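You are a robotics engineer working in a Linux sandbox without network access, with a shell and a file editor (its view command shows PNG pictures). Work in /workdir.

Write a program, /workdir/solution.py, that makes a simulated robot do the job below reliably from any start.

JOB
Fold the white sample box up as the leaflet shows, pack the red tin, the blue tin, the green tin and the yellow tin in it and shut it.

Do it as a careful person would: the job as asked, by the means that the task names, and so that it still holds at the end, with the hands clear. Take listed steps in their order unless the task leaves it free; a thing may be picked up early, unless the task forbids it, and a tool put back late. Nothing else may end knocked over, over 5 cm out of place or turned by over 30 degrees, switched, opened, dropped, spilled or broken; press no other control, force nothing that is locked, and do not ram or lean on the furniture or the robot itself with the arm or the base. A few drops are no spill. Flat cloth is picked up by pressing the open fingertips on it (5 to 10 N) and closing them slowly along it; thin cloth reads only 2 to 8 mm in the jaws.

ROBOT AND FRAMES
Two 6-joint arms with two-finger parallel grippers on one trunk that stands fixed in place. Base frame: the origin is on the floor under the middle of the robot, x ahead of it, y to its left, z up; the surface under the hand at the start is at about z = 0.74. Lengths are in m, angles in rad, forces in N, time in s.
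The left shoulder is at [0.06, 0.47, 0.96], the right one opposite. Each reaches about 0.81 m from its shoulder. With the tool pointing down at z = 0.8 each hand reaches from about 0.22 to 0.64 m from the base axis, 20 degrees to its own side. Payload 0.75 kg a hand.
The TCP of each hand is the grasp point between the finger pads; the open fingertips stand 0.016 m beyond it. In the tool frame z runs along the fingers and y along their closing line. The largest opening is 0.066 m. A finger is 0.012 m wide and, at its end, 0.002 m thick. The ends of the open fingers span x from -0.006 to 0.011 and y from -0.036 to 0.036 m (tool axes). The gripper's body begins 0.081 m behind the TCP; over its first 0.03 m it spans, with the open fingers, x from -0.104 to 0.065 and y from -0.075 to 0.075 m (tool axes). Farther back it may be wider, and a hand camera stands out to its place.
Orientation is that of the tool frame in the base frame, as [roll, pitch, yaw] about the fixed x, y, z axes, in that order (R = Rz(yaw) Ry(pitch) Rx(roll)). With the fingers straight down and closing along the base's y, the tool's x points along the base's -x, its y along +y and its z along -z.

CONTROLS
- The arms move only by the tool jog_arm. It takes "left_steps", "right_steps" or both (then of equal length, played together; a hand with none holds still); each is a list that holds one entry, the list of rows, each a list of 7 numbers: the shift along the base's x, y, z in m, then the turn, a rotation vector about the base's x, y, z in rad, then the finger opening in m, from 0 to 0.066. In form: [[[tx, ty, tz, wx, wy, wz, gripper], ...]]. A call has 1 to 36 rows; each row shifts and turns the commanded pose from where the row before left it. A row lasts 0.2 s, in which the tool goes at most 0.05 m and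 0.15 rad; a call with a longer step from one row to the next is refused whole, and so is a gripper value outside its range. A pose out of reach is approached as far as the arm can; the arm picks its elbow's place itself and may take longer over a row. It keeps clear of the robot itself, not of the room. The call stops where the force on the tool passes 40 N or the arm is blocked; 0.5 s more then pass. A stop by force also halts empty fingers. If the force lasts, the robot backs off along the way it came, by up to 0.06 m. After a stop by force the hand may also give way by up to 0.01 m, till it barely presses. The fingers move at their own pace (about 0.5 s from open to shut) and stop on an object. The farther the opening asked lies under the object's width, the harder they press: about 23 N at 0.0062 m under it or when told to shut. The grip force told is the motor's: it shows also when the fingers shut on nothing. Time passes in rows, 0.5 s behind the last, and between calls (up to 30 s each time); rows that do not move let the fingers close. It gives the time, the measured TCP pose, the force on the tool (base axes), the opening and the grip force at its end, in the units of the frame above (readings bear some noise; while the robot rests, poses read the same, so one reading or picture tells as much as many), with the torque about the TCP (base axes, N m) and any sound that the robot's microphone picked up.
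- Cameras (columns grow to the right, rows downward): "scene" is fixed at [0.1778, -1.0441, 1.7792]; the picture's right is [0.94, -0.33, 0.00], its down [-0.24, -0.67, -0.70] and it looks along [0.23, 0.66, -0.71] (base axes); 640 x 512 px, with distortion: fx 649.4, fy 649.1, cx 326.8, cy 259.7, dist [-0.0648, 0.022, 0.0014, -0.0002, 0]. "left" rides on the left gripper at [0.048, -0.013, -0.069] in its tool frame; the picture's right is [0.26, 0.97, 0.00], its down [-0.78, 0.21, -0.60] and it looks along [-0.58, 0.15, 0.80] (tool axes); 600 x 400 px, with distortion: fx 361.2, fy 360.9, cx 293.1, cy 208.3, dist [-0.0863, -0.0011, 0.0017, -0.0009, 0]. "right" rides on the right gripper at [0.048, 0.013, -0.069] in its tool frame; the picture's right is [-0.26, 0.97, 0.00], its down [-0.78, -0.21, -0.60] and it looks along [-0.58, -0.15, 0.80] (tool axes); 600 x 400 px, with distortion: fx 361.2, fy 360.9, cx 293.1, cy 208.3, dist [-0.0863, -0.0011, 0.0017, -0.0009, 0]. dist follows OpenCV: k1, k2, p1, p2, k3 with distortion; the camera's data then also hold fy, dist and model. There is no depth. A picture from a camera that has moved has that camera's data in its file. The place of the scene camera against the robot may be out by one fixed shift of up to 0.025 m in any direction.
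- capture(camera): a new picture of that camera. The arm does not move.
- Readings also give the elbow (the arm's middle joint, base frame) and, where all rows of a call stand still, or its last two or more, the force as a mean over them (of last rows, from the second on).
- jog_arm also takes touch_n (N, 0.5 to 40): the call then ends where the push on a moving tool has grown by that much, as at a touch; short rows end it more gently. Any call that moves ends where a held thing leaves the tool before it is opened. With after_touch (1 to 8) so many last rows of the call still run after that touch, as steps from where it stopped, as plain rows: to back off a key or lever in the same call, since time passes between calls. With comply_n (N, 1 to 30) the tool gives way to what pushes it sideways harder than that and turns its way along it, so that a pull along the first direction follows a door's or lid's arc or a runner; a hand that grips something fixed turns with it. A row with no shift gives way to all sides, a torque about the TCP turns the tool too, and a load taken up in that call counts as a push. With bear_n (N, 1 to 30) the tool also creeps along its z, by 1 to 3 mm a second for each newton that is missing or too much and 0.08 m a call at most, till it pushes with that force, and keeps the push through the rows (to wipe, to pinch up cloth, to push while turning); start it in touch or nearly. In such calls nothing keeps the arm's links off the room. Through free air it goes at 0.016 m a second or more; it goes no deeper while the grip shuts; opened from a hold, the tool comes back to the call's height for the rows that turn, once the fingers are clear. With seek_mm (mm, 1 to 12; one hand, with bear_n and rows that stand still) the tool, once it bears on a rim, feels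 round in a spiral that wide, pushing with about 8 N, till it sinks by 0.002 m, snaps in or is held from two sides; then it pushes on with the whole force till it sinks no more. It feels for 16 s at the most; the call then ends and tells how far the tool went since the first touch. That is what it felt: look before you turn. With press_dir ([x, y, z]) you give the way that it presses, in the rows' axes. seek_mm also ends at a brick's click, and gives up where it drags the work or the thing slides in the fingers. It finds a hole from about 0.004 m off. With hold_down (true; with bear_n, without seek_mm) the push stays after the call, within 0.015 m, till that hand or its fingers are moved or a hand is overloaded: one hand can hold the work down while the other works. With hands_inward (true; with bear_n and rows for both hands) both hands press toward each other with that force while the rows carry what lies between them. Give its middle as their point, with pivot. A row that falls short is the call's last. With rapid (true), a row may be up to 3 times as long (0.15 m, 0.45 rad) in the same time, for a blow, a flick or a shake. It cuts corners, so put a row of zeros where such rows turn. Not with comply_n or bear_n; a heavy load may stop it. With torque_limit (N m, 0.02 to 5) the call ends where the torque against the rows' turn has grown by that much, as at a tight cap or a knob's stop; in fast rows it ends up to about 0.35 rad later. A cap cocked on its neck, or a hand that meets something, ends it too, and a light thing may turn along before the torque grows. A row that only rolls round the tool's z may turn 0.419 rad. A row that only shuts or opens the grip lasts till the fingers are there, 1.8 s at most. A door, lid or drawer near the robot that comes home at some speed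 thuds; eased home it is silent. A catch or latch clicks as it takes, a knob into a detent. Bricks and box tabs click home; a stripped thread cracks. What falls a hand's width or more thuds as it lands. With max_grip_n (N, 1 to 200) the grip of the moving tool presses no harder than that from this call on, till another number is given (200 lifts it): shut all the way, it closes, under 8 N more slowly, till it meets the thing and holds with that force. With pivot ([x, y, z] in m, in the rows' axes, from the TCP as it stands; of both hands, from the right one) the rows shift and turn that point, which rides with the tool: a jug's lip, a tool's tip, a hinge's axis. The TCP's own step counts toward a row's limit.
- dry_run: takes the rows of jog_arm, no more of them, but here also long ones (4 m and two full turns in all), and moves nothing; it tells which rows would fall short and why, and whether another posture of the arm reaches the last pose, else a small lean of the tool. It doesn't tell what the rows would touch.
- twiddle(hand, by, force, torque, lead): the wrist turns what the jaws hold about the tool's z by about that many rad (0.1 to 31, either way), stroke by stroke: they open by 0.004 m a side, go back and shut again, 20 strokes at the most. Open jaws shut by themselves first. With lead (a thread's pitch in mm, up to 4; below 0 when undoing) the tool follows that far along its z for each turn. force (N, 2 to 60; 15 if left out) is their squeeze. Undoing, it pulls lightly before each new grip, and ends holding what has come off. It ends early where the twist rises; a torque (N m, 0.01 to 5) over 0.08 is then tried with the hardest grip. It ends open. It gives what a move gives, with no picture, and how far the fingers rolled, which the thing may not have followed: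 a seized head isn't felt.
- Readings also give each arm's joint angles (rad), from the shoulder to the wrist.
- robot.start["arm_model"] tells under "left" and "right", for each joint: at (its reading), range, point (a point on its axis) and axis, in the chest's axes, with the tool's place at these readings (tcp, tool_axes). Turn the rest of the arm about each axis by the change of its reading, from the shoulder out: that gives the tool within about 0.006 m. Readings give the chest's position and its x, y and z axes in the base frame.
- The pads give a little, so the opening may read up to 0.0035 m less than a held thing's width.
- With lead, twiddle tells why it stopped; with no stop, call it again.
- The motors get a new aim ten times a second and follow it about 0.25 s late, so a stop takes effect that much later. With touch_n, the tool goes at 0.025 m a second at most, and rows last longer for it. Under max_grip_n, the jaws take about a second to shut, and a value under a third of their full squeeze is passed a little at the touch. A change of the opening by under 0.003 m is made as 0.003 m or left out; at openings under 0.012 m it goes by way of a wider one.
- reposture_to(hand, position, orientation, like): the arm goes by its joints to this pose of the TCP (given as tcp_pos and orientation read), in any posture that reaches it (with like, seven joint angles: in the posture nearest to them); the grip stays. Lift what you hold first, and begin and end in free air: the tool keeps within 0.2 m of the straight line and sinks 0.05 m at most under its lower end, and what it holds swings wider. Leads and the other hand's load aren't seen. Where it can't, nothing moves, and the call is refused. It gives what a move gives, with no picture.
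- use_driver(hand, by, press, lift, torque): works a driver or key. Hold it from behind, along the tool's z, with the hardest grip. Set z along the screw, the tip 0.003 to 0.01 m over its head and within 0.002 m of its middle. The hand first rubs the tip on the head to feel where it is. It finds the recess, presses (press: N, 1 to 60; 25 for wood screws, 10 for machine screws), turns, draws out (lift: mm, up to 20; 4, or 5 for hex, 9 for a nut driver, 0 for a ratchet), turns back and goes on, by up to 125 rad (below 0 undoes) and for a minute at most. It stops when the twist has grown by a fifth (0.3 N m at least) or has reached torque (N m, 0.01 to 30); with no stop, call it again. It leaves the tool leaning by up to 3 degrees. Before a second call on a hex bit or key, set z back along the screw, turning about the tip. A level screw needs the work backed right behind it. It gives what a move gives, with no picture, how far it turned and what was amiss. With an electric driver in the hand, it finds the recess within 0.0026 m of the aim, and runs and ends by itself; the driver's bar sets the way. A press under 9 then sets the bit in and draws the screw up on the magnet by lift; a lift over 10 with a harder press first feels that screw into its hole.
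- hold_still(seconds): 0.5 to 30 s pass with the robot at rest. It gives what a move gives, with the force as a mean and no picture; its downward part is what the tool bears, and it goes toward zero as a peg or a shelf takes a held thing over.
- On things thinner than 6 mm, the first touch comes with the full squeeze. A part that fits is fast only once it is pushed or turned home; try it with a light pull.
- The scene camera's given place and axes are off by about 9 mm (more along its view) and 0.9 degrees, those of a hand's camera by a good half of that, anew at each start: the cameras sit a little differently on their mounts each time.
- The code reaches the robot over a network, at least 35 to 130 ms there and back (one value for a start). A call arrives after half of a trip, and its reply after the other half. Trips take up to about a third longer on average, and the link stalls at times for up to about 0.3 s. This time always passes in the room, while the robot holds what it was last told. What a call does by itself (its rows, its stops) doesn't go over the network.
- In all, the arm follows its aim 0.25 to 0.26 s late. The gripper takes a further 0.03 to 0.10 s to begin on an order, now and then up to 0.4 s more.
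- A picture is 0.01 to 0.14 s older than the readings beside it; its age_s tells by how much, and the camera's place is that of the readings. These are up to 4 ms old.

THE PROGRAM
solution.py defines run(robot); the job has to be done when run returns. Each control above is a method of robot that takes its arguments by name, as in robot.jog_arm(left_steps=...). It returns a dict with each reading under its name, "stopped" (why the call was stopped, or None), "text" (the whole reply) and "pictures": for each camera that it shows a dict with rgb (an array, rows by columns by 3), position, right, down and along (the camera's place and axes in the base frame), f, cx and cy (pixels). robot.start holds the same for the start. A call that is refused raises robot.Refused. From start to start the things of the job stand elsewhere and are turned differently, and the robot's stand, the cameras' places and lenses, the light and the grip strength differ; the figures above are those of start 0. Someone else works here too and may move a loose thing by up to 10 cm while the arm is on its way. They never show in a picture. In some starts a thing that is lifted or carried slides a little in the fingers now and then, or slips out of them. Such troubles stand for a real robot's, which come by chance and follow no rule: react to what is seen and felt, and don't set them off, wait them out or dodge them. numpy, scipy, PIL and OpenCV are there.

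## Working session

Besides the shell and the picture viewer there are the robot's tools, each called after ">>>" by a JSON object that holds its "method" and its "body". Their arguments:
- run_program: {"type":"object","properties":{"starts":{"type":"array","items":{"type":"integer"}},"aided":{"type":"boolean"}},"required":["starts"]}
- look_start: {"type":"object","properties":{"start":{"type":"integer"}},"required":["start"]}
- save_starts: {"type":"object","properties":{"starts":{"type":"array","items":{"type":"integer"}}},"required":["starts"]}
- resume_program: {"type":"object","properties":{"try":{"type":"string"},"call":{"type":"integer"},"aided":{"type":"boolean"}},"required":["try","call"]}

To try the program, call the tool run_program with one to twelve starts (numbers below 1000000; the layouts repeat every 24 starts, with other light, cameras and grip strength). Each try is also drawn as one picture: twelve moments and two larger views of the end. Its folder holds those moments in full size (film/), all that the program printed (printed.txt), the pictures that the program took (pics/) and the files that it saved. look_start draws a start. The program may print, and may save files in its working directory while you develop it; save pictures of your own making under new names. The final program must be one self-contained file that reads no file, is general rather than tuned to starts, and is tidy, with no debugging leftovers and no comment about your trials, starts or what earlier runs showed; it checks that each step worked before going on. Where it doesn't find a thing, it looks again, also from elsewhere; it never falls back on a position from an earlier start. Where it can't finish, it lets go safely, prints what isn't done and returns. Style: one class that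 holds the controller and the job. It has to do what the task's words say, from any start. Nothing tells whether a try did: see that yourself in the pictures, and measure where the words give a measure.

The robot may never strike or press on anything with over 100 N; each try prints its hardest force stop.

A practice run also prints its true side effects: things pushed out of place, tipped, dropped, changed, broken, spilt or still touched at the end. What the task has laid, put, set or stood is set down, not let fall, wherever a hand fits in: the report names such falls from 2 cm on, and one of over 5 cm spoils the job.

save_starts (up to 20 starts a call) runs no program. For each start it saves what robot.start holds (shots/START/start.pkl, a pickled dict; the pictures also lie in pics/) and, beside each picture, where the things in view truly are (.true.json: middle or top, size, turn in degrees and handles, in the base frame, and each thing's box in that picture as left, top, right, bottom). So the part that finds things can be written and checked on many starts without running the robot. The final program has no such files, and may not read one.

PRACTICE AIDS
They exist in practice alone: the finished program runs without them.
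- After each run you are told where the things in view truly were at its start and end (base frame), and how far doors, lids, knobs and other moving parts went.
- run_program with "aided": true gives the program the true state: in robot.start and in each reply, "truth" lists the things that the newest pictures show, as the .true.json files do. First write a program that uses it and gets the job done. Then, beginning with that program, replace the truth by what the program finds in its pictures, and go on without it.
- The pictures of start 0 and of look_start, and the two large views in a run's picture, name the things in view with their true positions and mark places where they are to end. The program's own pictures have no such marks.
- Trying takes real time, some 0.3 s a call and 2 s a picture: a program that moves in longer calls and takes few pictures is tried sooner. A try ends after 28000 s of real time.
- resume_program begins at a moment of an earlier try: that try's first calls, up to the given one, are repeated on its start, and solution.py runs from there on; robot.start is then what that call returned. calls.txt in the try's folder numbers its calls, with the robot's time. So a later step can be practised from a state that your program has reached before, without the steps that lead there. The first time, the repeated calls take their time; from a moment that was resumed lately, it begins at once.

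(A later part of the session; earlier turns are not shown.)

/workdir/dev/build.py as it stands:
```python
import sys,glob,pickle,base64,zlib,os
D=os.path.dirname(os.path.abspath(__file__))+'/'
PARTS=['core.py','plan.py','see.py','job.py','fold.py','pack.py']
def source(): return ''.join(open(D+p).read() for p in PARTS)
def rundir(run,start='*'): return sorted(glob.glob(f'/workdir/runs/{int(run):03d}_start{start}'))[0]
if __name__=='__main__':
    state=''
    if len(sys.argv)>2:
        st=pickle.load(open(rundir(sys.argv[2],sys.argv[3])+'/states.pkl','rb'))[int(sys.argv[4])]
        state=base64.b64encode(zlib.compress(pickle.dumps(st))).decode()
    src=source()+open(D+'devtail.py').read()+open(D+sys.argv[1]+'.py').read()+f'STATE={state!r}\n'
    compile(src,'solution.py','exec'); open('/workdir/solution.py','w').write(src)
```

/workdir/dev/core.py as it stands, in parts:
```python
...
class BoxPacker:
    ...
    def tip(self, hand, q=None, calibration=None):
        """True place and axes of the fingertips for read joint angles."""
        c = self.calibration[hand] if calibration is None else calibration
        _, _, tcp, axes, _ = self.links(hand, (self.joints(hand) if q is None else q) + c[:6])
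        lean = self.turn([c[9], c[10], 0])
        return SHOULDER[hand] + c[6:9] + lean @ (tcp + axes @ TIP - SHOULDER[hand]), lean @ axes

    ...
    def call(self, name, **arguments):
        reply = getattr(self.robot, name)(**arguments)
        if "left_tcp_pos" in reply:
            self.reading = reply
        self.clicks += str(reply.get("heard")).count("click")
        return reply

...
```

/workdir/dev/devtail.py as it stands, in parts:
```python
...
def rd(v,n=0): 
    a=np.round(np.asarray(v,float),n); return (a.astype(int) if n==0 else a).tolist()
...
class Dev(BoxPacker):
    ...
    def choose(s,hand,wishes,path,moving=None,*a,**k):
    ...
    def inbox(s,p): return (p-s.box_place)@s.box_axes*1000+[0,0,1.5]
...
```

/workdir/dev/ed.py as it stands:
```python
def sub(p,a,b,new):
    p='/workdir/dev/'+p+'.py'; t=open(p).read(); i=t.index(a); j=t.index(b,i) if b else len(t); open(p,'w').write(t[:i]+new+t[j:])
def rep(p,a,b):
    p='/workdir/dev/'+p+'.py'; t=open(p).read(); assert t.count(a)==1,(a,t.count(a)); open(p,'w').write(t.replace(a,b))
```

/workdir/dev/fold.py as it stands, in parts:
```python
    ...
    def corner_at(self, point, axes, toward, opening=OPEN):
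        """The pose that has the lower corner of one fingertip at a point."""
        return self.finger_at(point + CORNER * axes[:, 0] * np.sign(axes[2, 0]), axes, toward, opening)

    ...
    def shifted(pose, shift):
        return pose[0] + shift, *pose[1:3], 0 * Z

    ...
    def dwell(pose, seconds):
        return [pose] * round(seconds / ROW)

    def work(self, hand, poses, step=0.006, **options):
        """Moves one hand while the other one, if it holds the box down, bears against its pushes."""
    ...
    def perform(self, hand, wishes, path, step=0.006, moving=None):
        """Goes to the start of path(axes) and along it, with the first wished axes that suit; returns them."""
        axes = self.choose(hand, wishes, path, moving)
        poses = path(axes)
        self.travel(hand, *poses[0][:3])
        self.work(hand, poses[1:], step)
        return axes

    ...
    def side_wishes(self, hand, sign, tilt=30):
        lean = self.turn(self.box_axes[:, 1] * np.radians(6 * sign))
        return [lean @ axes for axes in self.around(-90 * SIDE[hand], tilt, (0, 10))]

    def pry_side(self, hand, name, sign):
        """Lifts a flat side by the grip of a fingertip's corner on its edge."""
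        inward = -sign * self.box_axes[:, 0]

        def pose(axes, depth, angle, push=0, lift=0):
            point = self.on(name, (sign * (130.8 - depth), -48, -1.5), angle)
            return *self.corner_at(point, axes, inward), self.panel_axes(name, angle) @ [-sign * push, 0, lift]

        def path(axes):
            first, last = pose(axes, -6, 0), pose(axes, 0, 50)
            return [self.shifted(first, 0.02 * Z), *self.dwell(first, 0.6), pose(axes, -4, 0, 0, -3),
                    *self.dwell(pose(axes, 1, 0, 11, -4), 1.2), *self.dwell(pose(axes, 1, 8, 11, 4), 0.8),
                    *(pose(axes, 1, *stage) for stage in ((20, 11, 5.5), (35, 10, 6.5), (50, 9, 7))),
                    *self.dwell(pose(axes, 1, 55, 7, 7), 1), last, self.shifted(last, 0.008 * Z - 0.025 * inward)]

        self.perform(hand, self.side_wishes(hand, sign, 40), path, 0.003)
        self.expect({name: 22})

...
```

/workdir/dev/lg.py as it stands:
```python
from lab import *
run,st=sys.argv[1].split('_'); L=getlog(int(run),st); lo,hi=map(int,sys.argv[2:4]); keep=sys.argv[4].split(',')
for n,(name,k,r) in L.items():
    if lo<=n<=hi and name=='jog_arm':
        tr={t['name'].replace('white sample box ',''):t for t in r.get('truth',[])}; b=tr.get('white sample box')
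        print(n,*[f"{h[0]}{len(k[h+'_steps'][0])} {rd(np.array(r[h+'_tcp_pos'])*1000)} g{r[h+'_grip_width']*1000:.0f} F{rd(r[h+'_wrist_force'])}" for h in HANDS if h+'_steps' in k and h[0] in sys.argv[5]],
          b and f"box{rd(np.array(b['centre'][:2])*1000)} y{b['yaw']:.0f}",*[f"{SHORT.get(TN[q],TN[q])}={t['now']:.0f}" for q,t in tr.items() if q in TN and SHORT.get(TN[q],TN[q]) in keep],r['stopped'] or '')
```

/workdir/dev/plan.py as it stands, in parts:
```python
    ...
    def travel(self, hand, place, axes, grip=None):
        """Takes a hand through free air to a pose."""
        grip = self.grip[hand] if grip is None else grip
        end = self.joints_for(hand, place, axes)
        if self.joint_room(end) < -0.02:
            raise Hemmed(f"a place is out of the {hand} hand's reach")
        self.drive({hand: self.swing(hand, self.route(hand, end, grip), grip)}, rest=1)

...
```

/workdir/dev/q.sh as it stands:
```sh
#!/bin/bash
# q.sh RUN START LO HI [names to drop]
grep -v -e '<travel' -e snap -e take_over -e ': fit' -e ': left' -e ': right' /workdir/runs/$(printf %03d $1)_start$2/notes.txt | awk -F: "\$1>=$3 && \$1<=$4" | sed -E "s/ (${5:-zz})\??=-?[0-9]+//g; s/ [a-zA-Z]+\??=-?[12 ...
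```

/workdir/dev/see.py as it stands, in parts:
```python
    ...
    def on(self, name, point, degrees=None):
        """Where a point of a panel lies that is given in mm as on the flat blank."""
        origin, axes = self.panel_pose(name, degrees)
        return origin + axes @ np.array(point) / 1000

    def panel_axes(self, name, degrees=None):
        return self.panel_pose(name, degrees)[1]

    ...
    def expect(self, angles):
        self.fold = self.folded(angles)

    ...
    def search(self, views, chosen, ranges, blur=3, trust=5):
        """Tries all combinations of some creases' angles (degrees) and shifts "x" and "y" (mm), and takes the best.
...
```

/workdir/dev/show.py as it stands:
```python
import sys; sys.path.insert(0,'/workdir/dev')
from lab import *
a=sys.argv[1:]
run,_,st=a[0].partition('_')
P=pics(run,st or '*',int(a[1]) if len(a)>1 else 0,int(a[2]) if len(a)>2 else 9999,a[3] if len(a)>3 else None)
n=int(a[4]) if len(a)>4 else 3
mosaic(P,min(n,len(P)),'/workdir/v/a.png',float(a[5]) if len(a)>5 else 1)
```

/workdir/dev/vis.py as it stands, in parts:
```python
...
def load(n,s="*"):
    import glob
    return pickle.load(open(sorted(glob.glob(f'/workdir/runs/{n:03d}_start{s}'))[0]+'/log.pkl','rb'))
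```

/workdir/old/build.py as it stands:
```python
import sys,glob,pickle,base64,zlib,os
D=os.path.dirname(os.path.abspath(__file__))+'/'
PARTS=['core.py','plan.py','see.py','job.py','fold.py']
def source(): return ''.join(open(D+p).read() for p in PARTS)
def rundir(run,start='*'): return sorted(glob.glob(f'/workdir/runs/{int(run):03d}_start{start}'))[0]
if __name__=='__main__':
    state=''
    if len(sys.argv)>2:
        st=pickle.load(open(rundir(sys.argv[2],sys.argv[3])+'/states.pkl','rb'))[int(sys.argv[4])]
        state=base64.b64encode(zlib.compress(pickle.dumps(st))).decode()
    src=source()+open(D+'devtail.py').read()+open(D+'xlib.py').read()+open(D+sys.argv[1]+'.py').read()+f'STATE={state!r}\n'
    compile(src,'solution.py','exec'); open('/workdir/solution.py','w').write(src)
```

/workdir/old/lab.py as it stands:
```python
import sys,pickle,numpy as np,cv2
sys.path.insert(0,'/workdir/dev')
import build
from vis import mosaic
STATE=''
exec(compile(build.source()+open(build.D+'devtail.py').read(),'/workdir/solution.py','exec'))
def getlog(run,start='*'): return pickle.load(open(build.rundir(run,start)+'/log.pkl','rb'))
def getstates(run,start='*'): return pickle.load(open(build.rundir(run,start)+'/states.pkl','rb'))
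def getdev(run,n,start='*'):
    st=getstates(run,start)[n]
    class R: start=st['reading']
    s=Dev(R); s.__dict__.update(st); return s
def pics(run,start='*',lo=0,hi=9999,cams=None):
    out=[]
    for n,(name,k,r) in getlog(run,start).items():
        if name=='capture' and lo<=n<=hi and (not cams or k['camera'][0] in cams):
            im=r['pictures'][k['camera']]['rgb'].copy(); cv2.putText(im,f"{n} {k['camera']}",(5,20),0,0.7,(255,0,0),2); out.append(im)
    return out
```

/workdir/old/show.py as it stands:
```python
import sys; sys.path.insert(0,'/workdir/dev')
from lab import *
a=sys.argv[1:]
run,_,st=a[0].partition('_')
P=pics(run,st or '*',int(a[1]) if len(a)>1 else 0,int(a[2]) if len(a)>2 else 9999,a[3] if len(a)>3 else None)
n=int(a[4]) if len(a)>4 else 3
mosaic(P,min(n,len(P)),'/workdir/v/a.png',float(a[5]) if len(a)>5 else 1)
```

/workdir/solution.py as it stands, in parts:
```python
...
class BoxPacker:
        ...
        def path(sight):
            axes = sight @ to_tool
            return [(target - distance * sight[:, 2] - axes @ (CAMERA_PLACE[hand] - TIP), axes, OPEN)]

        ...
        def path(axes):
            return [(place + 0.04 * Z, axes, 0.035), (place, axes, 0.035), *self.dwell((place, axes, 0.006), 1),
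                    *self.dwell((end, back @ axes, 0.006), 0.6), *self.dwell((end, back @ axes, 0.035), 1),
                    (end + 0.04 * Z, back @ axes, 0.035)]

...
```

```bash
cd /workdir; for d in runs/04[4-9]_* runs/05[0-3]_*; do [ -f $d/notes.txt ] && grep -q pry_side $d/notes.txt && echo -n "$(basename $d | sed s/_start/_/): " && grep pry_side $d/notes.txt | python3 -c "
import sys,re
L=[l for l in sys.stdin]; out=[]
for i,l in enumerate(L):
    n=int(l.split(':')[0])
    if i+1==len(L) or int(L[i+1].split(':')[0])>n+2:
        g=lambda k:(re.search(k+r'\??=(-?\d+)',l) or [0,'0'])[1]
        out.append(g('sR')+'/'+g('sL'))
print(*out)"; done
```

```text
046_7: 1/0 1/0 1/0 2/0 1/0 1/0 1/0 1/0 1/0 1/0
047_7: 10/0 10/6 10/12
048_13: 12/0 12/5 12/12
048_16: 7/0 15/0 15/0 15/0 15/0 15/0 15/0
048_17: 4/0 15/0 15/8
048_2: 4/1 10/0 8/0 9/0 9/0 9/1 9/2
050_0: 0/0 5/0 33/0 33/29
050_11: 26/1 26/21
050_15: 26/0 26/20
050_16: 16/0 16/31
050_2: 24/1 24/0
050_22: 27/1 27/26
050_5: 25/0 25/21
051_1: 0/0 0/0 0/0 0/0 0/0 0/0 0/0 0/0 0/0 20/0 20/0 20/0 20/0 20/1 20/3 20/34
051_10: 20/0 20/22
051_11: 26/0 26/0 26/7
051_2: 26/0 26/11
051_20: 25/0 25/0 25/0 25/0 25/2 25/4 25/36
051_3: 18/0 18/0 18/30
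051_4: 25/0 25/0 25/0 25/0 25/12
051_6: 1/0 2/0 24/0 24/2 24/32
051_8: 14/0 14/20
051_9: 0/0 16/0 16/25
```

```bash
cd /workdir/dev; cat > replay.py <<'E'
"""replay.py RUN_START upto: rebuilds states.pkl/notes.txt from log.pkl"""
import sys,os,pickle,glob,cv2,build
run,st=sys.argv[1].split('_'); upto=int(sys.argv[2]); d=build.rundir(run,st); os.chdir(d)
L=pickle.load(open('log.pkl','rb')); caps=[n for n in L if L[n][0]=='capture']
F=dict(zip(caps,sorted(glob.glob('pics/*.png'),key=lambda f:int(os.path.basename(f).split('_')[0]))[-len(caps):]))
class R:
    start=L[0][2]; n=0
    class Refused(Exception): pass
    def __getattr__(s,name):
        def f(**k):
            if s.n>=upto: raise SystemError('done')
            nm,kk,r=L[s.n+1]
            if nm!=name: raise R.Refused()
            s.n+=1
            if kk!=k: print('differs',s.n)
            return dict(r,pictures={k['camera']:dict(r['pictures'][k['camera']],rgb=cv2.imread(F[s.n])[...,::-1].copy())}) if name=='capture' else r
        return f
G={'__name__':'x'}; exec(open('solution.py').read(),G)
def save(s):
    for x in s.states.values(): x.pop('squeeze_front',0)
    pickle.dump(s.states,open('states.pkl','wb')); open('notes.txt','w').write('\n'.join(s.notes)+'\n')
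G['Dev'].save=save; G['run'](R())
E
(time python3 replay.py 54_39 222) 2>&1 | tail -8 | cut -c1-200; ./q.sh 54 39 145 220 | head -40
```

```text
 0@0 1@35 2@37 3@130 4@145 5@222
222  box [400, -8, 741] y0 t0 sL=22 sR=28
== end @222 t=727

real	0m51.438s
user	0m53.415s
sys	0m0.376s
145: refit 2   435/487 d[-1, -2] 0.2 *sR=23/29 front=5/0
145: refit 2   489/493 d[-1, -2] 0.2 *sR=32/29 front=4/0
145: STEP 4 lift_side('left',) 27 30
147: refit 1   183/202 d[0, 0] 0.2 sR=32/29 sL=-3/0 inner=-3/0
149: l[0, -36, 4] e[1, -4, 2] g0 F21 r[-67, -53, 37] e[44, -9, -8] g66 F9 box [406, -5, 741] y-2 sR=29 <pry_side
150: l[0, -36, 4] e[1, -4, 2] g0 F25 r[-111, -45, 44] e[-1, 0, -2] g66 F16 box [406, -5, 741] y-2 sR=29 <pry_side
154: refit 2   367/466 d[-2, 0] 0.0 *sL=24/0
154: refit 2   419/468 d[0, 0] 0.1 beL=3/0 inner=-3/0
156: l[0, -37, 4] e[1, -5, 2] g0 F22 r[-64, -53, 38] e[47, -9, -7] g66 F8 box [407, -6, 741] y-2 sR=29 <pry_side
157: l[0, -37, 4] e[1, -4, 2] g0 F21 r[-111, -45, 43] e[0, -1, -2] g66 F16 box [407, -6, 741] y-2 sR=29 <pry_side
161: refit 2   366/460 d[-2, 0] 0.1 *sL=25/0
161: refit 2   417/469 d[0, 0] 0.2 *sL=-4/0 beL=4/0 inner=-3/0
163: l[-2, -36, 4] e[0, -4, 2] g0 F21 r[-62, -55, 38] e[48, -11, -7] g66 F8 box [408, -6, 741] y-1 sR=29 <pry_side
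164: l[-1, -36, 4] e[0, -4, 2] g0 F22 r[-111, -44, 44] e[-1, 0, -1] g66 F16 box [408, -6, 741] y-1 sR=29 <pry_side
168: refit 2   367/455 d[-2, 0] -0.0 *sL=25/0
168: refit 2   413/463 d[0, 0] 0.1 beL=4/0 inner=-3/0
170: l[-3, -36, 4] e[0, -4, 2] g0 F23 r[-59, -56, 39] e[51, -11, -6] g66 F8 box [410, -6, 741] y-1 sR=29 <pry_side
171: l[-3, -36, 4] e[0, -5, 2] g0 F25 r[-111, -45, 43] e[-1, -1, -2] g66 F16 box [410, -6, 741] y-1 sR=29 <pry_side
175: refit 2   369/454 d[-2, 0] 0.2 *sL=25/0 beL=3/0
175: refit 2   415/464 d[0, 0] 0.3 *sL=-3/0 beL=4/0 inner=-3/0
177: l[-5, -35, 4] e[0, -4, 2] g0 F21 r[-56, -56, 40] e[54, -12, -5] g66 F7 box [417, -5, 741] y1 sR=29 <pry_side
178: l[-5, -35, 4] e[0, -4, 2] g0 F22 r[-111, -45, 43] e[-1, 0, -2] g66 F15 box [417, -5, 741] y1 sR=29 <pry_side
182: refit 2   363/459 d[-2, 0] 0.1 *sL=25/0 beL=4/0
182: refit 2   419/467 d[-1, 0] 0.3 *sL=3/0
184: l[-13, -35, 4] e[0, -3, 2] g0 F21 r[-53, -58, 41] e[57, -14, -4] g66 F7 box [424, -4, 741] y3 sR=29 <pry_side
185: l[-13, -35, 4] e[0, -4, 2] g0 F26 r[-110, -44, 44] e[0, 0, -1] g66 F15 box [424, -4, 741] y3 sR=29 <pry_side
190: refit 2   385/475 d[-2, -1] 0.0 *sL=24/0
190: refit 2   423/474 d[-1, 0] 0.1 *sL=5/0
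192: l[-22, -32, 70] e[-1, 0, -1] g0 F9 box [424, -3, 742] y3 sR=29 <lift_off
195: refit 1   312/313 d[-1, 0] -0.1 
199: l[-15, 259, 61] e[-1, 0, -1] g0 F10 r[-40, -143, 59] e[-1, -1, -3] g0 F10 box [399, -6, 742] y0 sR?=29 <slide_blank
202: refit 1   315/317 d[-1, 0] 0.1 
204: l[-1, -36, 5] e[-1, -1, 3] g0 F18 box [400, -6, 742] y0 sR=29 <hold
205: l[0, -38, 4] e[0, -3, 2] g0 F26 box [400, -7, 741] y0 sR=29 <hold
207: refit 1   204/232 d[0, 0] 0.1 sL=-3/0
210: l[-3, -36, 4] e[-1, -3, 2] g0 F24 r[-67, -52, 39] e[44, -8, -6] g66 F6 box [399, -8, 741] y0 sR=29 <pry_side
211: l[-3, -37, 4] e[0, -4, 2] g0 F23 r[-112, -44, 45] e[-1, 0, 0] g66 F16 box [400, -8, 741] y0 sR=28 <pry_side
215: refit 2   384/507 d[-2, 0] 0.2 *sL=22/0
215: refit 2   454/504 d[0, 0] 0.3 *sL=-4/0 beL=4/0
217: l[-2, -36, 4] e[-1, -4, 2] g0 F23 r[-64, -52, 41] e[46, -8, -4] g66 F6 box [400, -8, 741] y0 sL=22 sR=28 <pry_side
```

```bash
cd /workdir/dev; cat > xb.py <<'E'
def exp(s):
    global CHEAT,MAXSTOP; CHEAT=True; MAXSTOP=6
    hand,name,sign='right','side left',-1
    s.expect({name:0})
    inward=-sign*s.box_axes[:,0]
    def pose(axes,depth,angle,push=0,lift=0):
        point=s.on(name,(sign*(130.8-depth),-48,-1.5),angle)
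        return *s.corner_at(point,axes,inward),s.panel_axes(name,angle)@[-sign*push,0,lift]
    def path(axes):
        first,last=pose(axes,-6,0),pose(axes,0,50)
        return [s.shifted(first,0.02*Z),first,pose(axes,-4,0,0,-3),pose(axes,1,0,11,-4),pose(axes,1,0,11,-2),pose(axes,1,0,11,0),pose(axes,1,3,11,1),pose(axes,1,6,11,2),pose(axes,1,8,11,4),pose(axes,1,14,11,5),pose(axes,1,20,11,5.5),last,s.shifted(last,0.008*Z-0.025*inward)]
    axes=s.choose(hand,s.side_wishes(hand,sign,40),path); P=path(axes); s.travel(hand,*P[0][:3])
    print(rd(s.box_axes.T@axes,2))
    def corner():
        p,a=s.tip(hand); return s.inbox(p-(s.corner_at(0*Z,a,inward)[0]))
    for p in P[1:]:
        s.work(hand,[p,p],0.003); c=corner(); print(s.n,rd(c,1),rd(s.reading[hand+'_wrist_force']),rd(p[3]),round(s.tr['left side']['now'],1),rd(s.reading[hand+'_grip_width']*1000,1)); s.call('capture',camera=hand)
E
python3 build.py xb 54 39 147
```

```text
(no output)
```

>>> {"method": "resume_program", "body": {"try": "054_start39", "call": 147, "aided": true}}

```text
start 39: the program ran to its end; ended at 434 s after 25 calls; force stops 1, the hardest at 40 N; side effects: sample box is still touched; picture: runs/055_start39/film.png
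truly, at the start (base frame, m): white sample box middle [0.465, -0.024, 0.743], turned -5.0 degrees; red tin middle [0.307, -0.259, 0.754], turned -97.0 degrees; white sample box inside top [0.465, -0.023, 0.744], turned -5.0 degrees; blue tin middle [0.385, -0.252, 0.754], turned -88.0 degrees; green tin middle [0.462, -0.245, 0.754], turned -79.0 degrees; yellow tin middle [0.54, -0.238, 0.754], turned -70.0 degrees; white sample box left side middle [0.354, -0.015, 0.742], turned to 0.0 degrees (shut 90.0, open 0.0); white sample box left back ear middle [0.363, 0.085, 0.742], turned to -0.0 degrees (shut 90.0, open 0.0); white sample box left front ear middle [0.346, -0.117, 0.742], turned to 0.1 degrees (shut 90.0, open 0.0); white sample box back wall middle [0.474, 0.076, 0.743], turned to -0.1 degrees (shut 90.0, open 0.0); green cloth middle [0.46, -0.464, 0.758], its own corners [[0.438, -0.356, 0.741], [0.443, -0.473, 0.745], [0.451, -0.629, 0.741], [0.55, -0.396, 0.741]], 38% lying open; white sample box left lid wing middle [0.381, 0.183, 0.742], turned to 0.0 degrees (shut 90.0, open 0.0); white sample box front wall middle [0.457, -0.125, 0.742], turned to -0.0 degrees (shut 90.0, open 0.0); white sample box wall top middle [0.455, -0.148, 0.742], turned to -0.0 degrees (shut 90.0, open 0.0); white sample box inner wall middle [0.453, -0.171, 0.742], turned to -0.0 degrees (shut 90.0, open 0.0); white sample box lid middle [0.482, 0.172, 0.742], turned to -0.1 degrees (shut 90.0, open 0.0)
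truly, at the end (base frame, m): white sample box middle [0.407, -0.005, 0.741], turned -3.0 degrees; red tin middle [0.307, -0.259, 0.754], turned -97.0 degrees; white sample box inside top [0.407, -0.003, 0.743], turned -3.0 degrees; blue tin middle [0.385, -0.252, 0.754], turned -88.0 degrees; green tin middle [0.462, -0.245, 0.754], turned -79.0 degrees; yellow tin middle [0.54, -0.238, 0.754], turned -70.0 degrees; white sample box left front ear middle [0.292, -0.102, 0.742], turned to 0.1 degrees (shut 90.0, open 0.0); white sample box front wall middle [0.402, -0.106, 0.742], turned to 0.0 degrees (shut 90.0, open 0.0); white sample box left side middle [0.296, 0.0, 0.742], turned to 0.0 degrees (shut 90.0, open 0.0); white sample box wall top middle [0.401, -0.129, 0.742], turned to 0.1 degrees (shut 90.0, open 0.0); white sample box right side middle [0.516, -0.01, 0.751], turned to 28.6 degrees (shut 90.0, open 0.0); white sample box inner wall middle [0.4, -0.151, 0.742], turned to 0.1 degrees (shut 90.0, open 0.0); white sample box back wall middle [0.411, 0.096, 0.742], turned to 0.0 degrees (shut 90.0, open 0.0); white sample box right front ear middle [0.511, -0.112, 0.751], turned to -0.0 degrees (shut 90.0, open 0.0); white sample box left back ear middle [0.301, 0.101, 0.742], turned to 0.0 degrees (shut 90.0, open 0.0); white sample box right back ear middle [0.52, 0.091, 0.751], turned to -0.0 degrees (shut 90.0, open 0.0)
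truly, parts that move: white sample box left side turns from 90 (shut) to 0 (open) degrees: 0 at the start, 0 to 15.1 on the way, 0 at the end; white sample box left back ear turns from 90 (shut) to 0 (open) degrees: -0 at the start, -0 to -0 on the way, 0 at the end; white sample box left front ear turns from 90 (shut) to 0 (open) degrees: 0.1 at the start, 0.1 to 0.1 on the way, 0.1 at the end; white sample box back wall turns from 90 (shut) to 0 (open) degrees: -0.1 at the start, -0.6 to 0 on the way, 0 at the end; white sample box left lid wing turns from 90 (shut) to 0 (open) degrees: 0 at the start, 0 to 0 on the way, 0 at the end; white sample box front wall turns from 90 (shut) to 0 (open) degrees: -0 at the start, -0.4 to -0 on the way, 0 at the end; white sample box wall top turns from 90 (shut) to 0 (open) degrees: -0 at the start, -0 to 0.3 on the way, 0.1 at the end; white sample box inner wall turns from 90 (shut) to 0 (open) degrees: -0 at the start, -0 to 0.5 on the way, 0.1 at the end
[[0.07, -0.99, 0.08], [-0.77, 0.0, 0.64], [-0.64, -0.11, -0.76]]
149 [-138.5, -46.4, 0.4] [-5, -8, 7] [0, 0, 0] 0.1 65.9
151 [-138.2, -46.3, -0.3] [-8, -8, 11] [0, 0, -3] 0.1 66.0
153 [-129.9, -48.3, -0.4] [-18, -5, 9] [11, 0, -4] 0.1 66.0
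155 [-129.9, -48.3, -0.5] [-17, -6, 6] [11, 0, -2] 0.1 66.0
157 [-129.8, -48.4, -0.5] [-17, -3, 5] [11, 0, 0] 0.1 66.0
159 [-129.8, -48.4, -0.4] [-6, 6, -10] [11, 0, 0] 0.1 66.0
161 [-129.9, -48.7, 1.2] [-9, 3, -11] [11, 0, 1] 2.8 66.0
163 [-129.6, -48.7, 2.0] [-7, 7, -14] [11, 0, 2] 3.9 66.1
165 [-129.4, -48.5, 6.1] [-10, 5, -14] [12, 0, 2] 9.9 66.0
167 [-128.9, -48.5, 9.7] [-9, 5, -14] [12, 0, 1] 15.0 66.0
169 [-116.3, -49.4, 29.2] [-1, -1, -8] [0, 0, 0] 0.0 65.9
171 [-144.4, -49.1, 37.3] [9, 9, -9] [0, 0, 0] 0.0 65.9
 0@0 1@35 2@37 3@130 4@145
172  box [407, -5, 741] y-3 t0 sR=29
== end @172 t=434
```

```bash
cd /workdir/dev; cat > xb.py <<'E'
def exp(s):
    global CHEAT,MAXSTOP; CHEAT=True; MAXSTOP=6
    hand,name,sign='right','side left',-1
    s.expect({name:0})
    inward=-sign*s.box_axes[:,0]
    def pose(axes,depth,angle,push=0,lift=0):
        point=s.on(name,(sign*(130.8-depth),-48,-1.5),angle)
        return *s.corner_at(point,axes,inward),s.panel_axes(name,angle)@[-sign*push,0,lift]
    def path(axes):
        first,last=pose(axes,-6,0),pose(axes,0,50)
        return [s.shifted(first,0.02*Z),first,last]
    axes=s.choose(hand,s.side_wishes(hand,sign,40),path); P=path(axes); s.travel(hand,*P[0][:3])
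    def corner():
        p,a=s.tip(hand); return s.inbox(p-(s.corner_at(0*Z,a,inward)[0]))
    def go(tag,P):
        s.work(hand,P,0.003); print(s.n,tag,'t',round(s.reading['time_s']),rd(corner(),1),rd(s.reading[hand+'_wrist_force']),round(s.tr['left side']['now'],1))
    go('load',[P[1],P[1],pose(axes,-4,0,0,-3),*s.dwell(pose(axes,1,0,11,-4),1.2)])
    for a in range(0,32,4):
        go(a+4,[pose(axes,1,b,11,0.13*b+1) for b in np.linspace(a,a+4,11)[1:]])
        if a==12: go('wait',s.dwell(pose(axes,1,16,11,0.13*16+1),4))
    go('wait',s.dwell(pose(axes,1,32,11,0.13*32+1),3))
    go('down',[pose(axes,1,22,9,0),pose(axes,-6,22)])
E
python3 build.py xb 54 39 147
```

```text
(no output)
```

>>> {"method": "resume_program", "body": {"try": "054_start39", "call": 147, "aided": true}}

```text
start 39: the program ran to its end; ended at 451 s after 13 calls; force stops 0; side effects: sample box is still touched; picture: runs/056_start39/film.png
truly, at the start (base frame, m): white sample box middle [0.465, -0.024, 0.743], turned -5.0 degrees; red tin middle [0.307, -0.259, 0.754], turned -97.0 degrees; white sample box inside top [0.465, -0.023, 0.744], turned -5.0 degrees; blue tin middle [0.385, -0.252, 0.754], turned -88.0 degrees; green tin middle [0.462, -0.245, 0.754], turned -79.0 degrees; yellow tin middle [0.54, -0.238, 0.754], turned -70.0 degrees; white sample box left side middle [0.354, -0.015, 0.742], turned to 0.0 degrees (shut 90.0, open 0.0); white sample box left back ear middle [0.363, 0.085, 0.742], turned to -0.0 degrees (shut 90.0, open 0.0); white sample box left front ear middle [0.346, -0.117, 0.742], turned to 0.1 degrees (shut 90.0, open 0.0); white sample box back wall middle [0.474, 0.076, 0.743], turned to -0.1 degrees (shut 90.0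, open 0.0); green cloth middle [0.46, -0.464, 0.758], its own corners [[0.438, -0.356, 0.741], [0.443, -0.473, 0.745], [0.451, -0.629, 0.741], [0.55, -0.396, 0.741]], 38% lying open; white sample box left lid wing middle [0.381, 0.183, 0.742], turned to 0.0 degrees (shut 90.0, open 0.0); white sample box front wall middle [0.457, -0.125, 0.742], turned to -0.0 degrees (shut 90.0, open 0.0); white sample box wall top middle [0.455, -0.148, 0.742], turned to -0.0 degrees (shut 90.0, open 0.0); white sample box inner wall middle [0.453, -0.171, 0.742], turned to -0.0 degrees (shut 90.0, open 0.0); white sample box lid middle [0.482, 0.172, 0.742], turned to -0.1 degrees (shut 90.0, open 0.0)
truly, at the end (base frame, m): white sample box middle [0.407, -0.004, 0.741], turned -2.0 degrees; red tin middle [0.307, -0.259, 0.754], turned -97.0 degrees; white sample box inside top [0.407, -0.003, 0.743], turned -2.0 degrees; blue tin middle [0.385, -0.252, 0.754], turned -88.0 degrees; green tin middle [0.462, -0.245, 0.754], turned -79.0 degrees; yellow tin middle [0.54, -0.238, 0.754], turned -70.0 degrees; white sample box left front ear middle [0.292, -0.103, 0.742], turned to 0.1 degrees (shut 90.0, open 0.0); white sample box left side middle [0.296, -0.001, 0.742], turned to 2.2 degrees (shut 90.0, open 0.0); white sample box front wall middle [0.403, -0.106, 0.742], turned to 0.0 degrees (shut 90.0, open 0.0); white sample box wall top middle [0.402, -0.128, 0.742], turned to 0.1 degrees (shut 90.0, open 0.0); white sample box right side middle [0.515, -0.008, 0.751], turned to 28.6 degrees (shut 90.0, open 0.0); white sample box inner wall middle [0.402, -0.151, 0.742], turned to 0.1 degrees (shut 90.0, open 0.0); white sample box back wall middle [0.41, 0.097, 0.742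], turned to 0.0 degrees (shut 90.0, open 0.0); white sample box right front ear middle [0.512, -0.111, 0.751], turned to -0.0 degrees (shut 90.0, open 0.0); white sample box left back ear middle [0.3, 0.1, 0.742], turned to 0.0 degrees (shut 90.0, open 0.0); white sample box right back ear middle [0.519, 0.092, 0.751], turned to -0.0 degrees (shut 90.0, open 0.0)
truly, parts that move: white sample box left side turns from 90 (shut) to 0 (open) degrees: 0 at the start, 0 to 16.7 on the way, 2.2 at the end; white sample box left back ear turns from 90 (shut) to 0 (open) degrees: -0 at the start, -0 to -0 on the way, 0 at the end; white sample box left front ear turns from 90 (shut) to 0 (open) degrees: 0.1 at the start, 0.1 to 0.1 on the way, 0.1 at the end; white sample box back wall turns from 90 (shut) to 0 (open) degrees: -0.1 at the start, -0.1 to 0 on the way, 0 at the end; white sample box left lid wing turns from 90 (shut) to 0 (open) degrees: 0 at the start, 0 to 0 on the way, 0 at the end; white sample box front wall turns from 90 (shut) to 0 (open) degrees: -0 at the start, -0 to -0 on the way, 0 at the end; white sample box wall top turns from 90 (shut) to 0 (open) degrees: -0 at the start, -0 to 0.1 on the way, 0.1 at the end; white sample box inner wall turns from 90 (shut) to 0 (open) degrees: -0 at the start, -0 to 0.1 on the way, 0.1 at the end
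149 load t 419 [-129.8, -49.9, -0.5] [-19, -8, 9] 0.1
150 4 t 422 [-129.6, -49.7, 0.6] [-2, 13, -13] 1.7
151 8 t 424 [-129.6, -49.8, 2.2] [-4, 10, -13] 4.2
152 12 t 427 [-129.4, -49.8, 4.8] [-3, 13, -14] 8.2
153 16 t 430 [-129.4, -50.7, 5.7] [-5, 9, -13] 9.1
154 wait t 434 [-128.9, -51.7, 6.8] [-8, 5, -10] 10.1
155 20 t 437 [-128.9, -52.3, 7.6] [-9, 5, -10] 11.2
156 24 t 440 [-128.6, -52.6, 8.8] [-15, -5, -7] 12.0
157 28 t 442 [-128.3, -52.5, 9.6] [-12, 0, -10] 13.5
158 32 t 445 [-127.9, -52.5, 10.7] [-13, 1, -13] 15.0
159 wait t 449 [-127.3, -52.1, 11.7] [-13, 1, -9] 16.7
160 down t 451 [-134.6, -48.9, 15.1] [6, 8, -10] 2.2
 0@0 1@35 2@37 3@130 4@145
160  box [407, -4, 741] y-2 t0 sL=2 sR=29
== end @160 t=451
```

```bash
cd /workdir/dev; python3 - <<'E'
t=open('xb.py').read(); i=t.index("    for a in range(0,32,4)")
open('xb.py','w').write(t[:i]+'''    go('start',[*s.dwell(pose(axes,1,8,11,4),0.8),*s.dwell(pose(axes,1,16,11,5.5),0.8)])
    for a in range(16,52,4):
        go(a+4,[pose(axes,1,b,11,5.5+0.08*(b-16)) for b in np.linspace(a,a+4,6)[1:]])
        if corner()[0]>-105: break
    else: go('down',[pose(axes,1,35,9,0),pose(axes,-9,35)])
    go('wait',s.dwell((*s.tip(hand,s.goal[hand]),),2))
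''')
E
python3 build.py xb 54 39 147
```

```text
(no output)
```

>>> {"method": "resume_program", "body": {"try": "054_start39", "call": 147, "aided": true}}

```text
start 39: the program ran to its end; ended at 438 s after 12 calls; force stops 0; side effects: sample box is still touched; picture: runs/057_start39/film.png
truly, at the start (base frame, m): white sample box middle [0.465, -0.024, 0.743], turned -5.0 degrees; red tin middle [0.307, -0.259, 0.754], turned -97.0 degrees; white sample box inside top [0.465, -0.023, 0.744], turned -5.0 degrees; blue tin middle [0.385, -0.252, 0.754], turned -88.0 degrees; green tin middle [0.462, -0.245, 0.754], turned -79.0 degrees; yellow tin middle [0.54, -0.238, 0.754], turned -70.0 degrees; white sample box left side middle [0.354, -0.015, 0.742], turned to 0.0 degrees (shut 90.0, open 0.0); white sample box left back ear middle [0.363, 0.085, 0.742], turned to -0.0 degrees (shut 90.0, open 0.0); white sample box left front ear middle [0.346, -0.117, 0.742], turned to 0.1 degrees (shut 90.0, open 0.0); white sample box back wall middle [0.474, 0.076, 0.743], turned to -0.1 degrees (shut 90.0, open 0.0); green cloth middle [0.46, -0.464, 0.758], its own corners [[0.438, -0.356, 0.741], [0.443, -0.473, 0.745], [0.451, -0.629, 0.741], [0.55, -0.396, 0.741]], 38% lying open; white sample box left lid wing middle [0.381, 0.183, 0.742], turned to 0.0 degrees (shut 90.0, open 0.0); white sample box front wall middle [0.457, -0.125, 0.742], turned to -0.0 degrees (shut 90.0, open 0.0); white sample box wall top middle [0.455, -0.148, 0.742], turned to -0.0 degrees (shut 90.0, open 0.0); white sample box inner wall middle [0.453, -0.171, 0.742], turned to -0.0 degrees (shut 90.0, open 0.0); white sample box lid middle [0.482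, 0.172, 0.742], turned to -0.1 degrees (shut 90.0, open 0.0)
truly, at the end (base frame, m): white sample box middle [0.407, -0.005, 0.741], turned -2.0 degrees; red tin middle [0.307, -0.259, 0.754], turned -97.0 degrees; white sample box inside top [0.407, -0.003, 0.743], turned -2.0 degrees; blue tin middle [0.385, -0.252, 0.754], turned -88.0 degrees; green tin middle [0.462, -0.245, 0.754], turned -79.0 degrees; yellow tin middle [0.54, -0.238, 0.754], turned -70.0 degrees; white sample box left front ear middle [0.292, -0.102, 0.746], turned to 0.1 degrees (shut 90.0, open 0.0); white sample box front wall middle [0.403, -0.106, 0.742], turned to 0.0 degrees (shut 90.0, open 0.0); white sample box left side middle [0.297, 0.0, 0.746], turned to 14.6 degrees (shut 90.0, open 0.0); white sample box wall top middle [0.402, -0.129, 0.742], turned to 0.1 degrees (shut 90.0, open 0.0); white sample box right side middle [0.516, -0.009, 0.751], turned to 28.6 degrees (shut 90.0, open 0.0); white sample box inner wall middle [0.401, -0.151, 0.742], turned to 0.1 degrees (shut 90.0, open 0.0); white sample box back wall middle [0.411, 0.097, 0.741], turned to 0.0 degrees (shut 90.0, open 0.0); white sample box right front ear middle [0.511, -0.112, 0.751], turned to -0.0 degrees (shut 90.0, open 0.0); white sample box left back ear middle [0.301, 0.101, 0.746], turned to 0.0 degrees (shut 90.0, open 0.0); white sample box right back ear middle [0.52, 0.091, 0.751], turned to -0.0 degrees (shut 90.0, open 0.0)
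truly, parts that move: white sample box left side turns from 90 (shut) to 0 (open) degrees: 0 at the start, 0 to 34.8 on the way, 14.6 at the end; white sample box left back ear turns from 90 (shut) to 0 (open) degrees: -0 at the start, -0 to -0 on the way, 0 at the end; white sample box left front ear turns from 90 (shut) to 0 (open) degrees: 0.1 at the start, 0.1 to 0.1 on the way, 0.1 at the end; white sample box back wall turns from 90 (shut) to 0 (open) degrees: -0.1 at the start, -0.1 to 0 on the way, 0 at the end; white sample box left lid wing turns from 90 (shut) to 0 (open) degrees: 0 at the start, 0 to 0 on the way, 0 at the end; white sample box front wall turns from 90 (shut) to 0 (open) degrees: -0 at the start, -0 to -0 on the way, 0 at the end; white sample box wall top turns from 90 (shut) to 0 (open) degrees: -0 at the start, -0 to 0.1 on the way, 0.1 at the end; white sample box inner wall turns from 90 (shut) to 0 (open) degrees: -0 at the start, -0 to 0.1 on the way, 0.1 at the end
149 load t 419 [-129.8, -50.0, -0.5] [-19, -8, 10] 0.1
150 start t 422 [-129.1, -50.5, 7.5] [-10, 7, -12] 11.9
151 20 t 423 [-128.9, -50.9, 8.6] [-9, 6, -13] 13.4
152 24 t 425 [-128.4, -51.4, 10.4] [-15, -1, -10] 14.8
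153 28 t 427 [-128.2, -51.4, 10.8] [-18, -4, -9] 15.8
154 32 t 428 [-127.9, -51.4, 12.1] [-17, 0, -10] 17.8
155 36 t 430 [-126.3, -51.2, 15.7] [-15, 4, -9] 23.6
156 40 t 432 [-123.6, -50.5, 20.7] [-18, -4, -4] 31.5
157 44 t 433 [-122.5, -50.7, 22.4] [-19, -5, -3] 34.8
158 48 t 435 [-97.8, -57.0, 28.6] [-1, -1, -7] 14.6
159 wait t 438 [-96.5, -56.2, 29.8] [0, 0, -6] 14.6
 0@0 1@35 2@37 3@130 4@145
159  box [407, -5, 741] y-2 t0 sL=15 sR=29
== end @159 t=438
```

```bash
cd /workdir/dev; python3 - <<'E'
from ed import *
sub('fold','''            first, last = pose(axes, -6, 0), pose(axes, 0, 50)
''','''        self.perform(hand, self.side_wishes(hand, sign, 40)''','''            first, last = pose(axes, -6, 0), pose(axes, 0, 35)
            return [self.shifted(first, 0.02 * Z), *self.dwell(first, 0.6), pose(axes, -4, 0, 0, -3),
                    *self.dwell(pose(axes, 1, 0, 11, -4), 1.2), *self.dwell(pose(axes, 1, 8, 11, 4), 0.8),
                    *(pose(axes, 1, *stage) for stage in np.linspace((16, 11, 5.5), (42, 11, 7.5), 55)),
                    *self.dwell(pose(axes, 1, 42, 11, 7.5), 2), last, self.shifted(last, 0.008 * Z - 0.025 * inward)]

''')
rep('fold','"""Lifts a flat side by the grip of a fingertip\'s corner on its edge."""','"""Lifts a flat side by the grip of a fingertip\'s corner on its edge, as slowly as its crease yields."""')
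E
./q.sh 51 2 30 175 | grep -e cloth -e STEP -e slide -e STOP | cut -c1-140; python3 show.py 51_2 36 75 l 4 0.55
```

```text
31: STEP 1 lay_out 92 9
34: STEP 2 bring_blank 105 9
41: l[-90, 312, 3] e[1, 2, -59] g0 F14 r[-66, 29, 1] e[1, -2, -61] g0 F17 box [410, -6, 742] y-1 sR=3 <slide_blank
42: l[-91, 311, 61] e[0, 0, 0] g0 F9 r[-68, 33, 58] e[-1, 1, -3] g0 F9 box [412, -7, 742] y-2 <slide_blank
53: cloth 2835 83 -14 [518, 50, 743]
63: l[149, 66, 6] e[-1, 0, -2] g6 F21 r[-51, 51, 3] e[0, 3, 1] g0 F24 box [412, -6, 741] y-2 sR=4 <pull_cloth
64: l[155, 73, 10] e[-4, -1, -4] g6 F20 r[-51, 51, 3] e[0, 3, 1] g0 F22 box [413, -6, 742] y-2 sR=6 <pull_cloth
65: l[164, 60, 10] e[-2, 2, -3] g6 F28 r[-48, 50, 3] e[2, 2, 1] g0 F24 box [413, -9, 741] y-5 sR=6 <pull_cloth
66: l[165, 66, 8] e[-8, -8, -5] g6 F23 r[-48, 51, 3] e[2, 3, 1] g0 F22 box [415, -8, 742] y-4 sR=5 <pull_cloth
67: l[170, 57, 9] e[-5, -2, -4] g6 F34 r[-45, 50, 4] e[6, 2, 1] g0 F20 box [416, -11, 742] y-6 sR=5 <pull_cloth
68: l[171, 65, 6] e[-8, -9, -7] g6 F28 r[-45, 50, 4] e[5, 2, 1] g0 F20 box [418, -9, 742] y-4 sR=4 <pull_cloth
69: l[177, 57, 9] e[-5, -2, -4] g6 F38 r[-42, 49, 4] e[8, 1, 1] g0 F22 box [419, -12, 742] y-6 sR=5 <pull_cloth
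70: l[177, 65, 4] e[-9, -11, -9] g6 F33 r[-43, 49, 3] e[7, 1, 0] g0 F19 box [422, -9, 742] y-4 sR=3 <pull_cloth
71: l[178, 53, 8] e[-9, -6, -5] g6 F3 r[-40, 48, 4] e[10, 0, 2] g0 F2 box [424, -13, 743] y-6 t1 sR=3 <pull_cloth
85: cloth 2894 32 -12 [534, 50, 743]
91: l[-34, 268, 61] e[-2, 1, -1] g0 F10 r[-13, -133, 59] e[0, 1, -3] g0 F9 box [429, 12, 744] y4 t1 <slide_blank
97: l[-10, 251, 60] e[-1, 1, -2] g0 F9 r[-32, -151, 59] e[-1, 1, -3] g0 F8 box [421, 7, 744] y3 t1 <slide_blank
107: l[151, 59, 7] e[0, 1, -1] g5 F20 r[-56, 47, 2] e[2, 2, 0] g0 F21 box [434, 21, 742] y13 sR=4 <pull_cloth
108: l[165, 68, 16] e[3, 3, 2] g5 F9 r[-56, 47, 2] e[2, 2, 0] g0 F20 box [434, 22, 742] y13 sR=4 <pull_cloth
109: l[173, 50, 15] e[2, 4, 2] g5 F25 r[-55, 46, 2] e[2, 1, 0] g0 F20 box [433, 16, 741] y10 sR=4 <pull_cloth
110: l[181, 59, 12] e[-4, -1, -1] g5 F21 r[-55, 46, 2] e[3, 1, 0] g0 F22 box [432, 16, 742] y9 sR=4 <pull_cloth
111: l[185, 44, 14] e[-3, 0, 0] g4 F30 r[-54, 45, 2] e[4, 0, 0] g0 F22 box [432, 11, 742] y5 sR=4 <pull_cloth
112: l[188, 50, 12] e[-10, -8, -2] g4 F24 r[-53, 45, 2] e[4, 0, 0] g0 F21 box [432, 10, 742] y5 sR=4 <pull_cloth
113: l[190, 39, 14] e[-7, -3, 1] g4 F36 r[-53, 44, 2] e[5, -1, 0] g0 F22 box [432, 8, 742] y3 sR=4 <pull_cloth
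114: l[191, 45, 13] e[-12, -12, -1] g4 F26 r[-53, 44, 2] e[5, -1, 0] g0 F19 box [432, 8, 742] y3 sR=4 <pull_cloth
115: l[193, 36, 14] e[-8, -6, 0] g4 F39 r[-53, 44, 2] e[5, -1, 0] g0 F22 box [432, 6, 742] y2 sR=4 <pull_cloth
116: l[193, 43, 13] e[-14, -13, -1] g4 F25 r[-53, 44, 2] e[5, -1, 0] g0 F22 box [433, 7, 742] y2 sR=4 <pull_cloth
117: l[191, 33, 13] e[-11, -8, -1] g4 F13 r[-52, 44, 3] e[6, -1, 1] g0 F2 box [437, 6, 742] y1 t1 <pull_cloth
131: cloth 3014 82 -10 [542, 102, 743]
137: l[-4, 235, 1] e[1, 1, -61] g0 F6 r[-60, -165, 9] e[-2, -1, -53] g0 F13 box [408, -4, 743] y0 <slide_blank
138: l[-4, 233, 61] e[1, -1, -1] g0 F9 r[-60, -164, 60] e[-2, 0, -2] g0 F9 box [428, 28, 743] y10 t1 <slide_blank
144: l[37, 232, 3] e[1, 1, -60] g0 F13 r[-70, -160, 1] e[0, -2, -60] g0 F11 box [422, 4, 744] y4 t1 <slide_blank
145: l[37, 232, 61] e[2, 1, -1] g0 F9 r[-72, -157, 59] e[-2, 0, -3] g0 F9 box [425, 5, 744] y5 t1 <slide_blank
151: l[-1, 257, 62] e[0, 1, 0] g0 F9 r[-31, -145, 59] e[-2, 0, -3] g0 F9 box [417, 3, 743] y3 t1 <slide_blank
161: l[151, 62, 9] e[0, 1, 1] g3 F23 r[-46, 58, 3] e[0, 2, 0] g0 F22 box [406, -11, 741] y-5 sR=4 <pull_cloth
162: l[165, 74, 18] e[5, 4, 5] g3 F8 r[-46, 58, 3] e[0, 2, 0] g0 F23 box [406, -11, 741] y-5 sR=4 <pull_cloth
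163: l[181, 60, 18] e[4, 4, 5] g3 F27 r[-46, 58, 3] e[0, 2, 0] g0 F21 box [406, -11, 742] y-5 sR=8 <pull_cloth
164: l[197, 78, 22] e[7, 4, 8] g3 F28 r[-46, 58, 2] e[0, 2, 0] g0 F23 box [406, -11, 741] y-5 sR=4 <pull_cloth
165: l[216, 66, 20] e[7, 7, 7] g3 F26 r[-46, 58, 3] e[0, 2, 0] g0 F21 box [405, -11, 741] y-5 beR=3 sR=4 <pull_cloth
166: l[217, 67, 91] e[1, 2, 0] g66 F8 r[-46, 58, 3] e[0, 2, 0] g0 F22 box [405, -11, 742] y-5 sR=4 <pull_cloth
```

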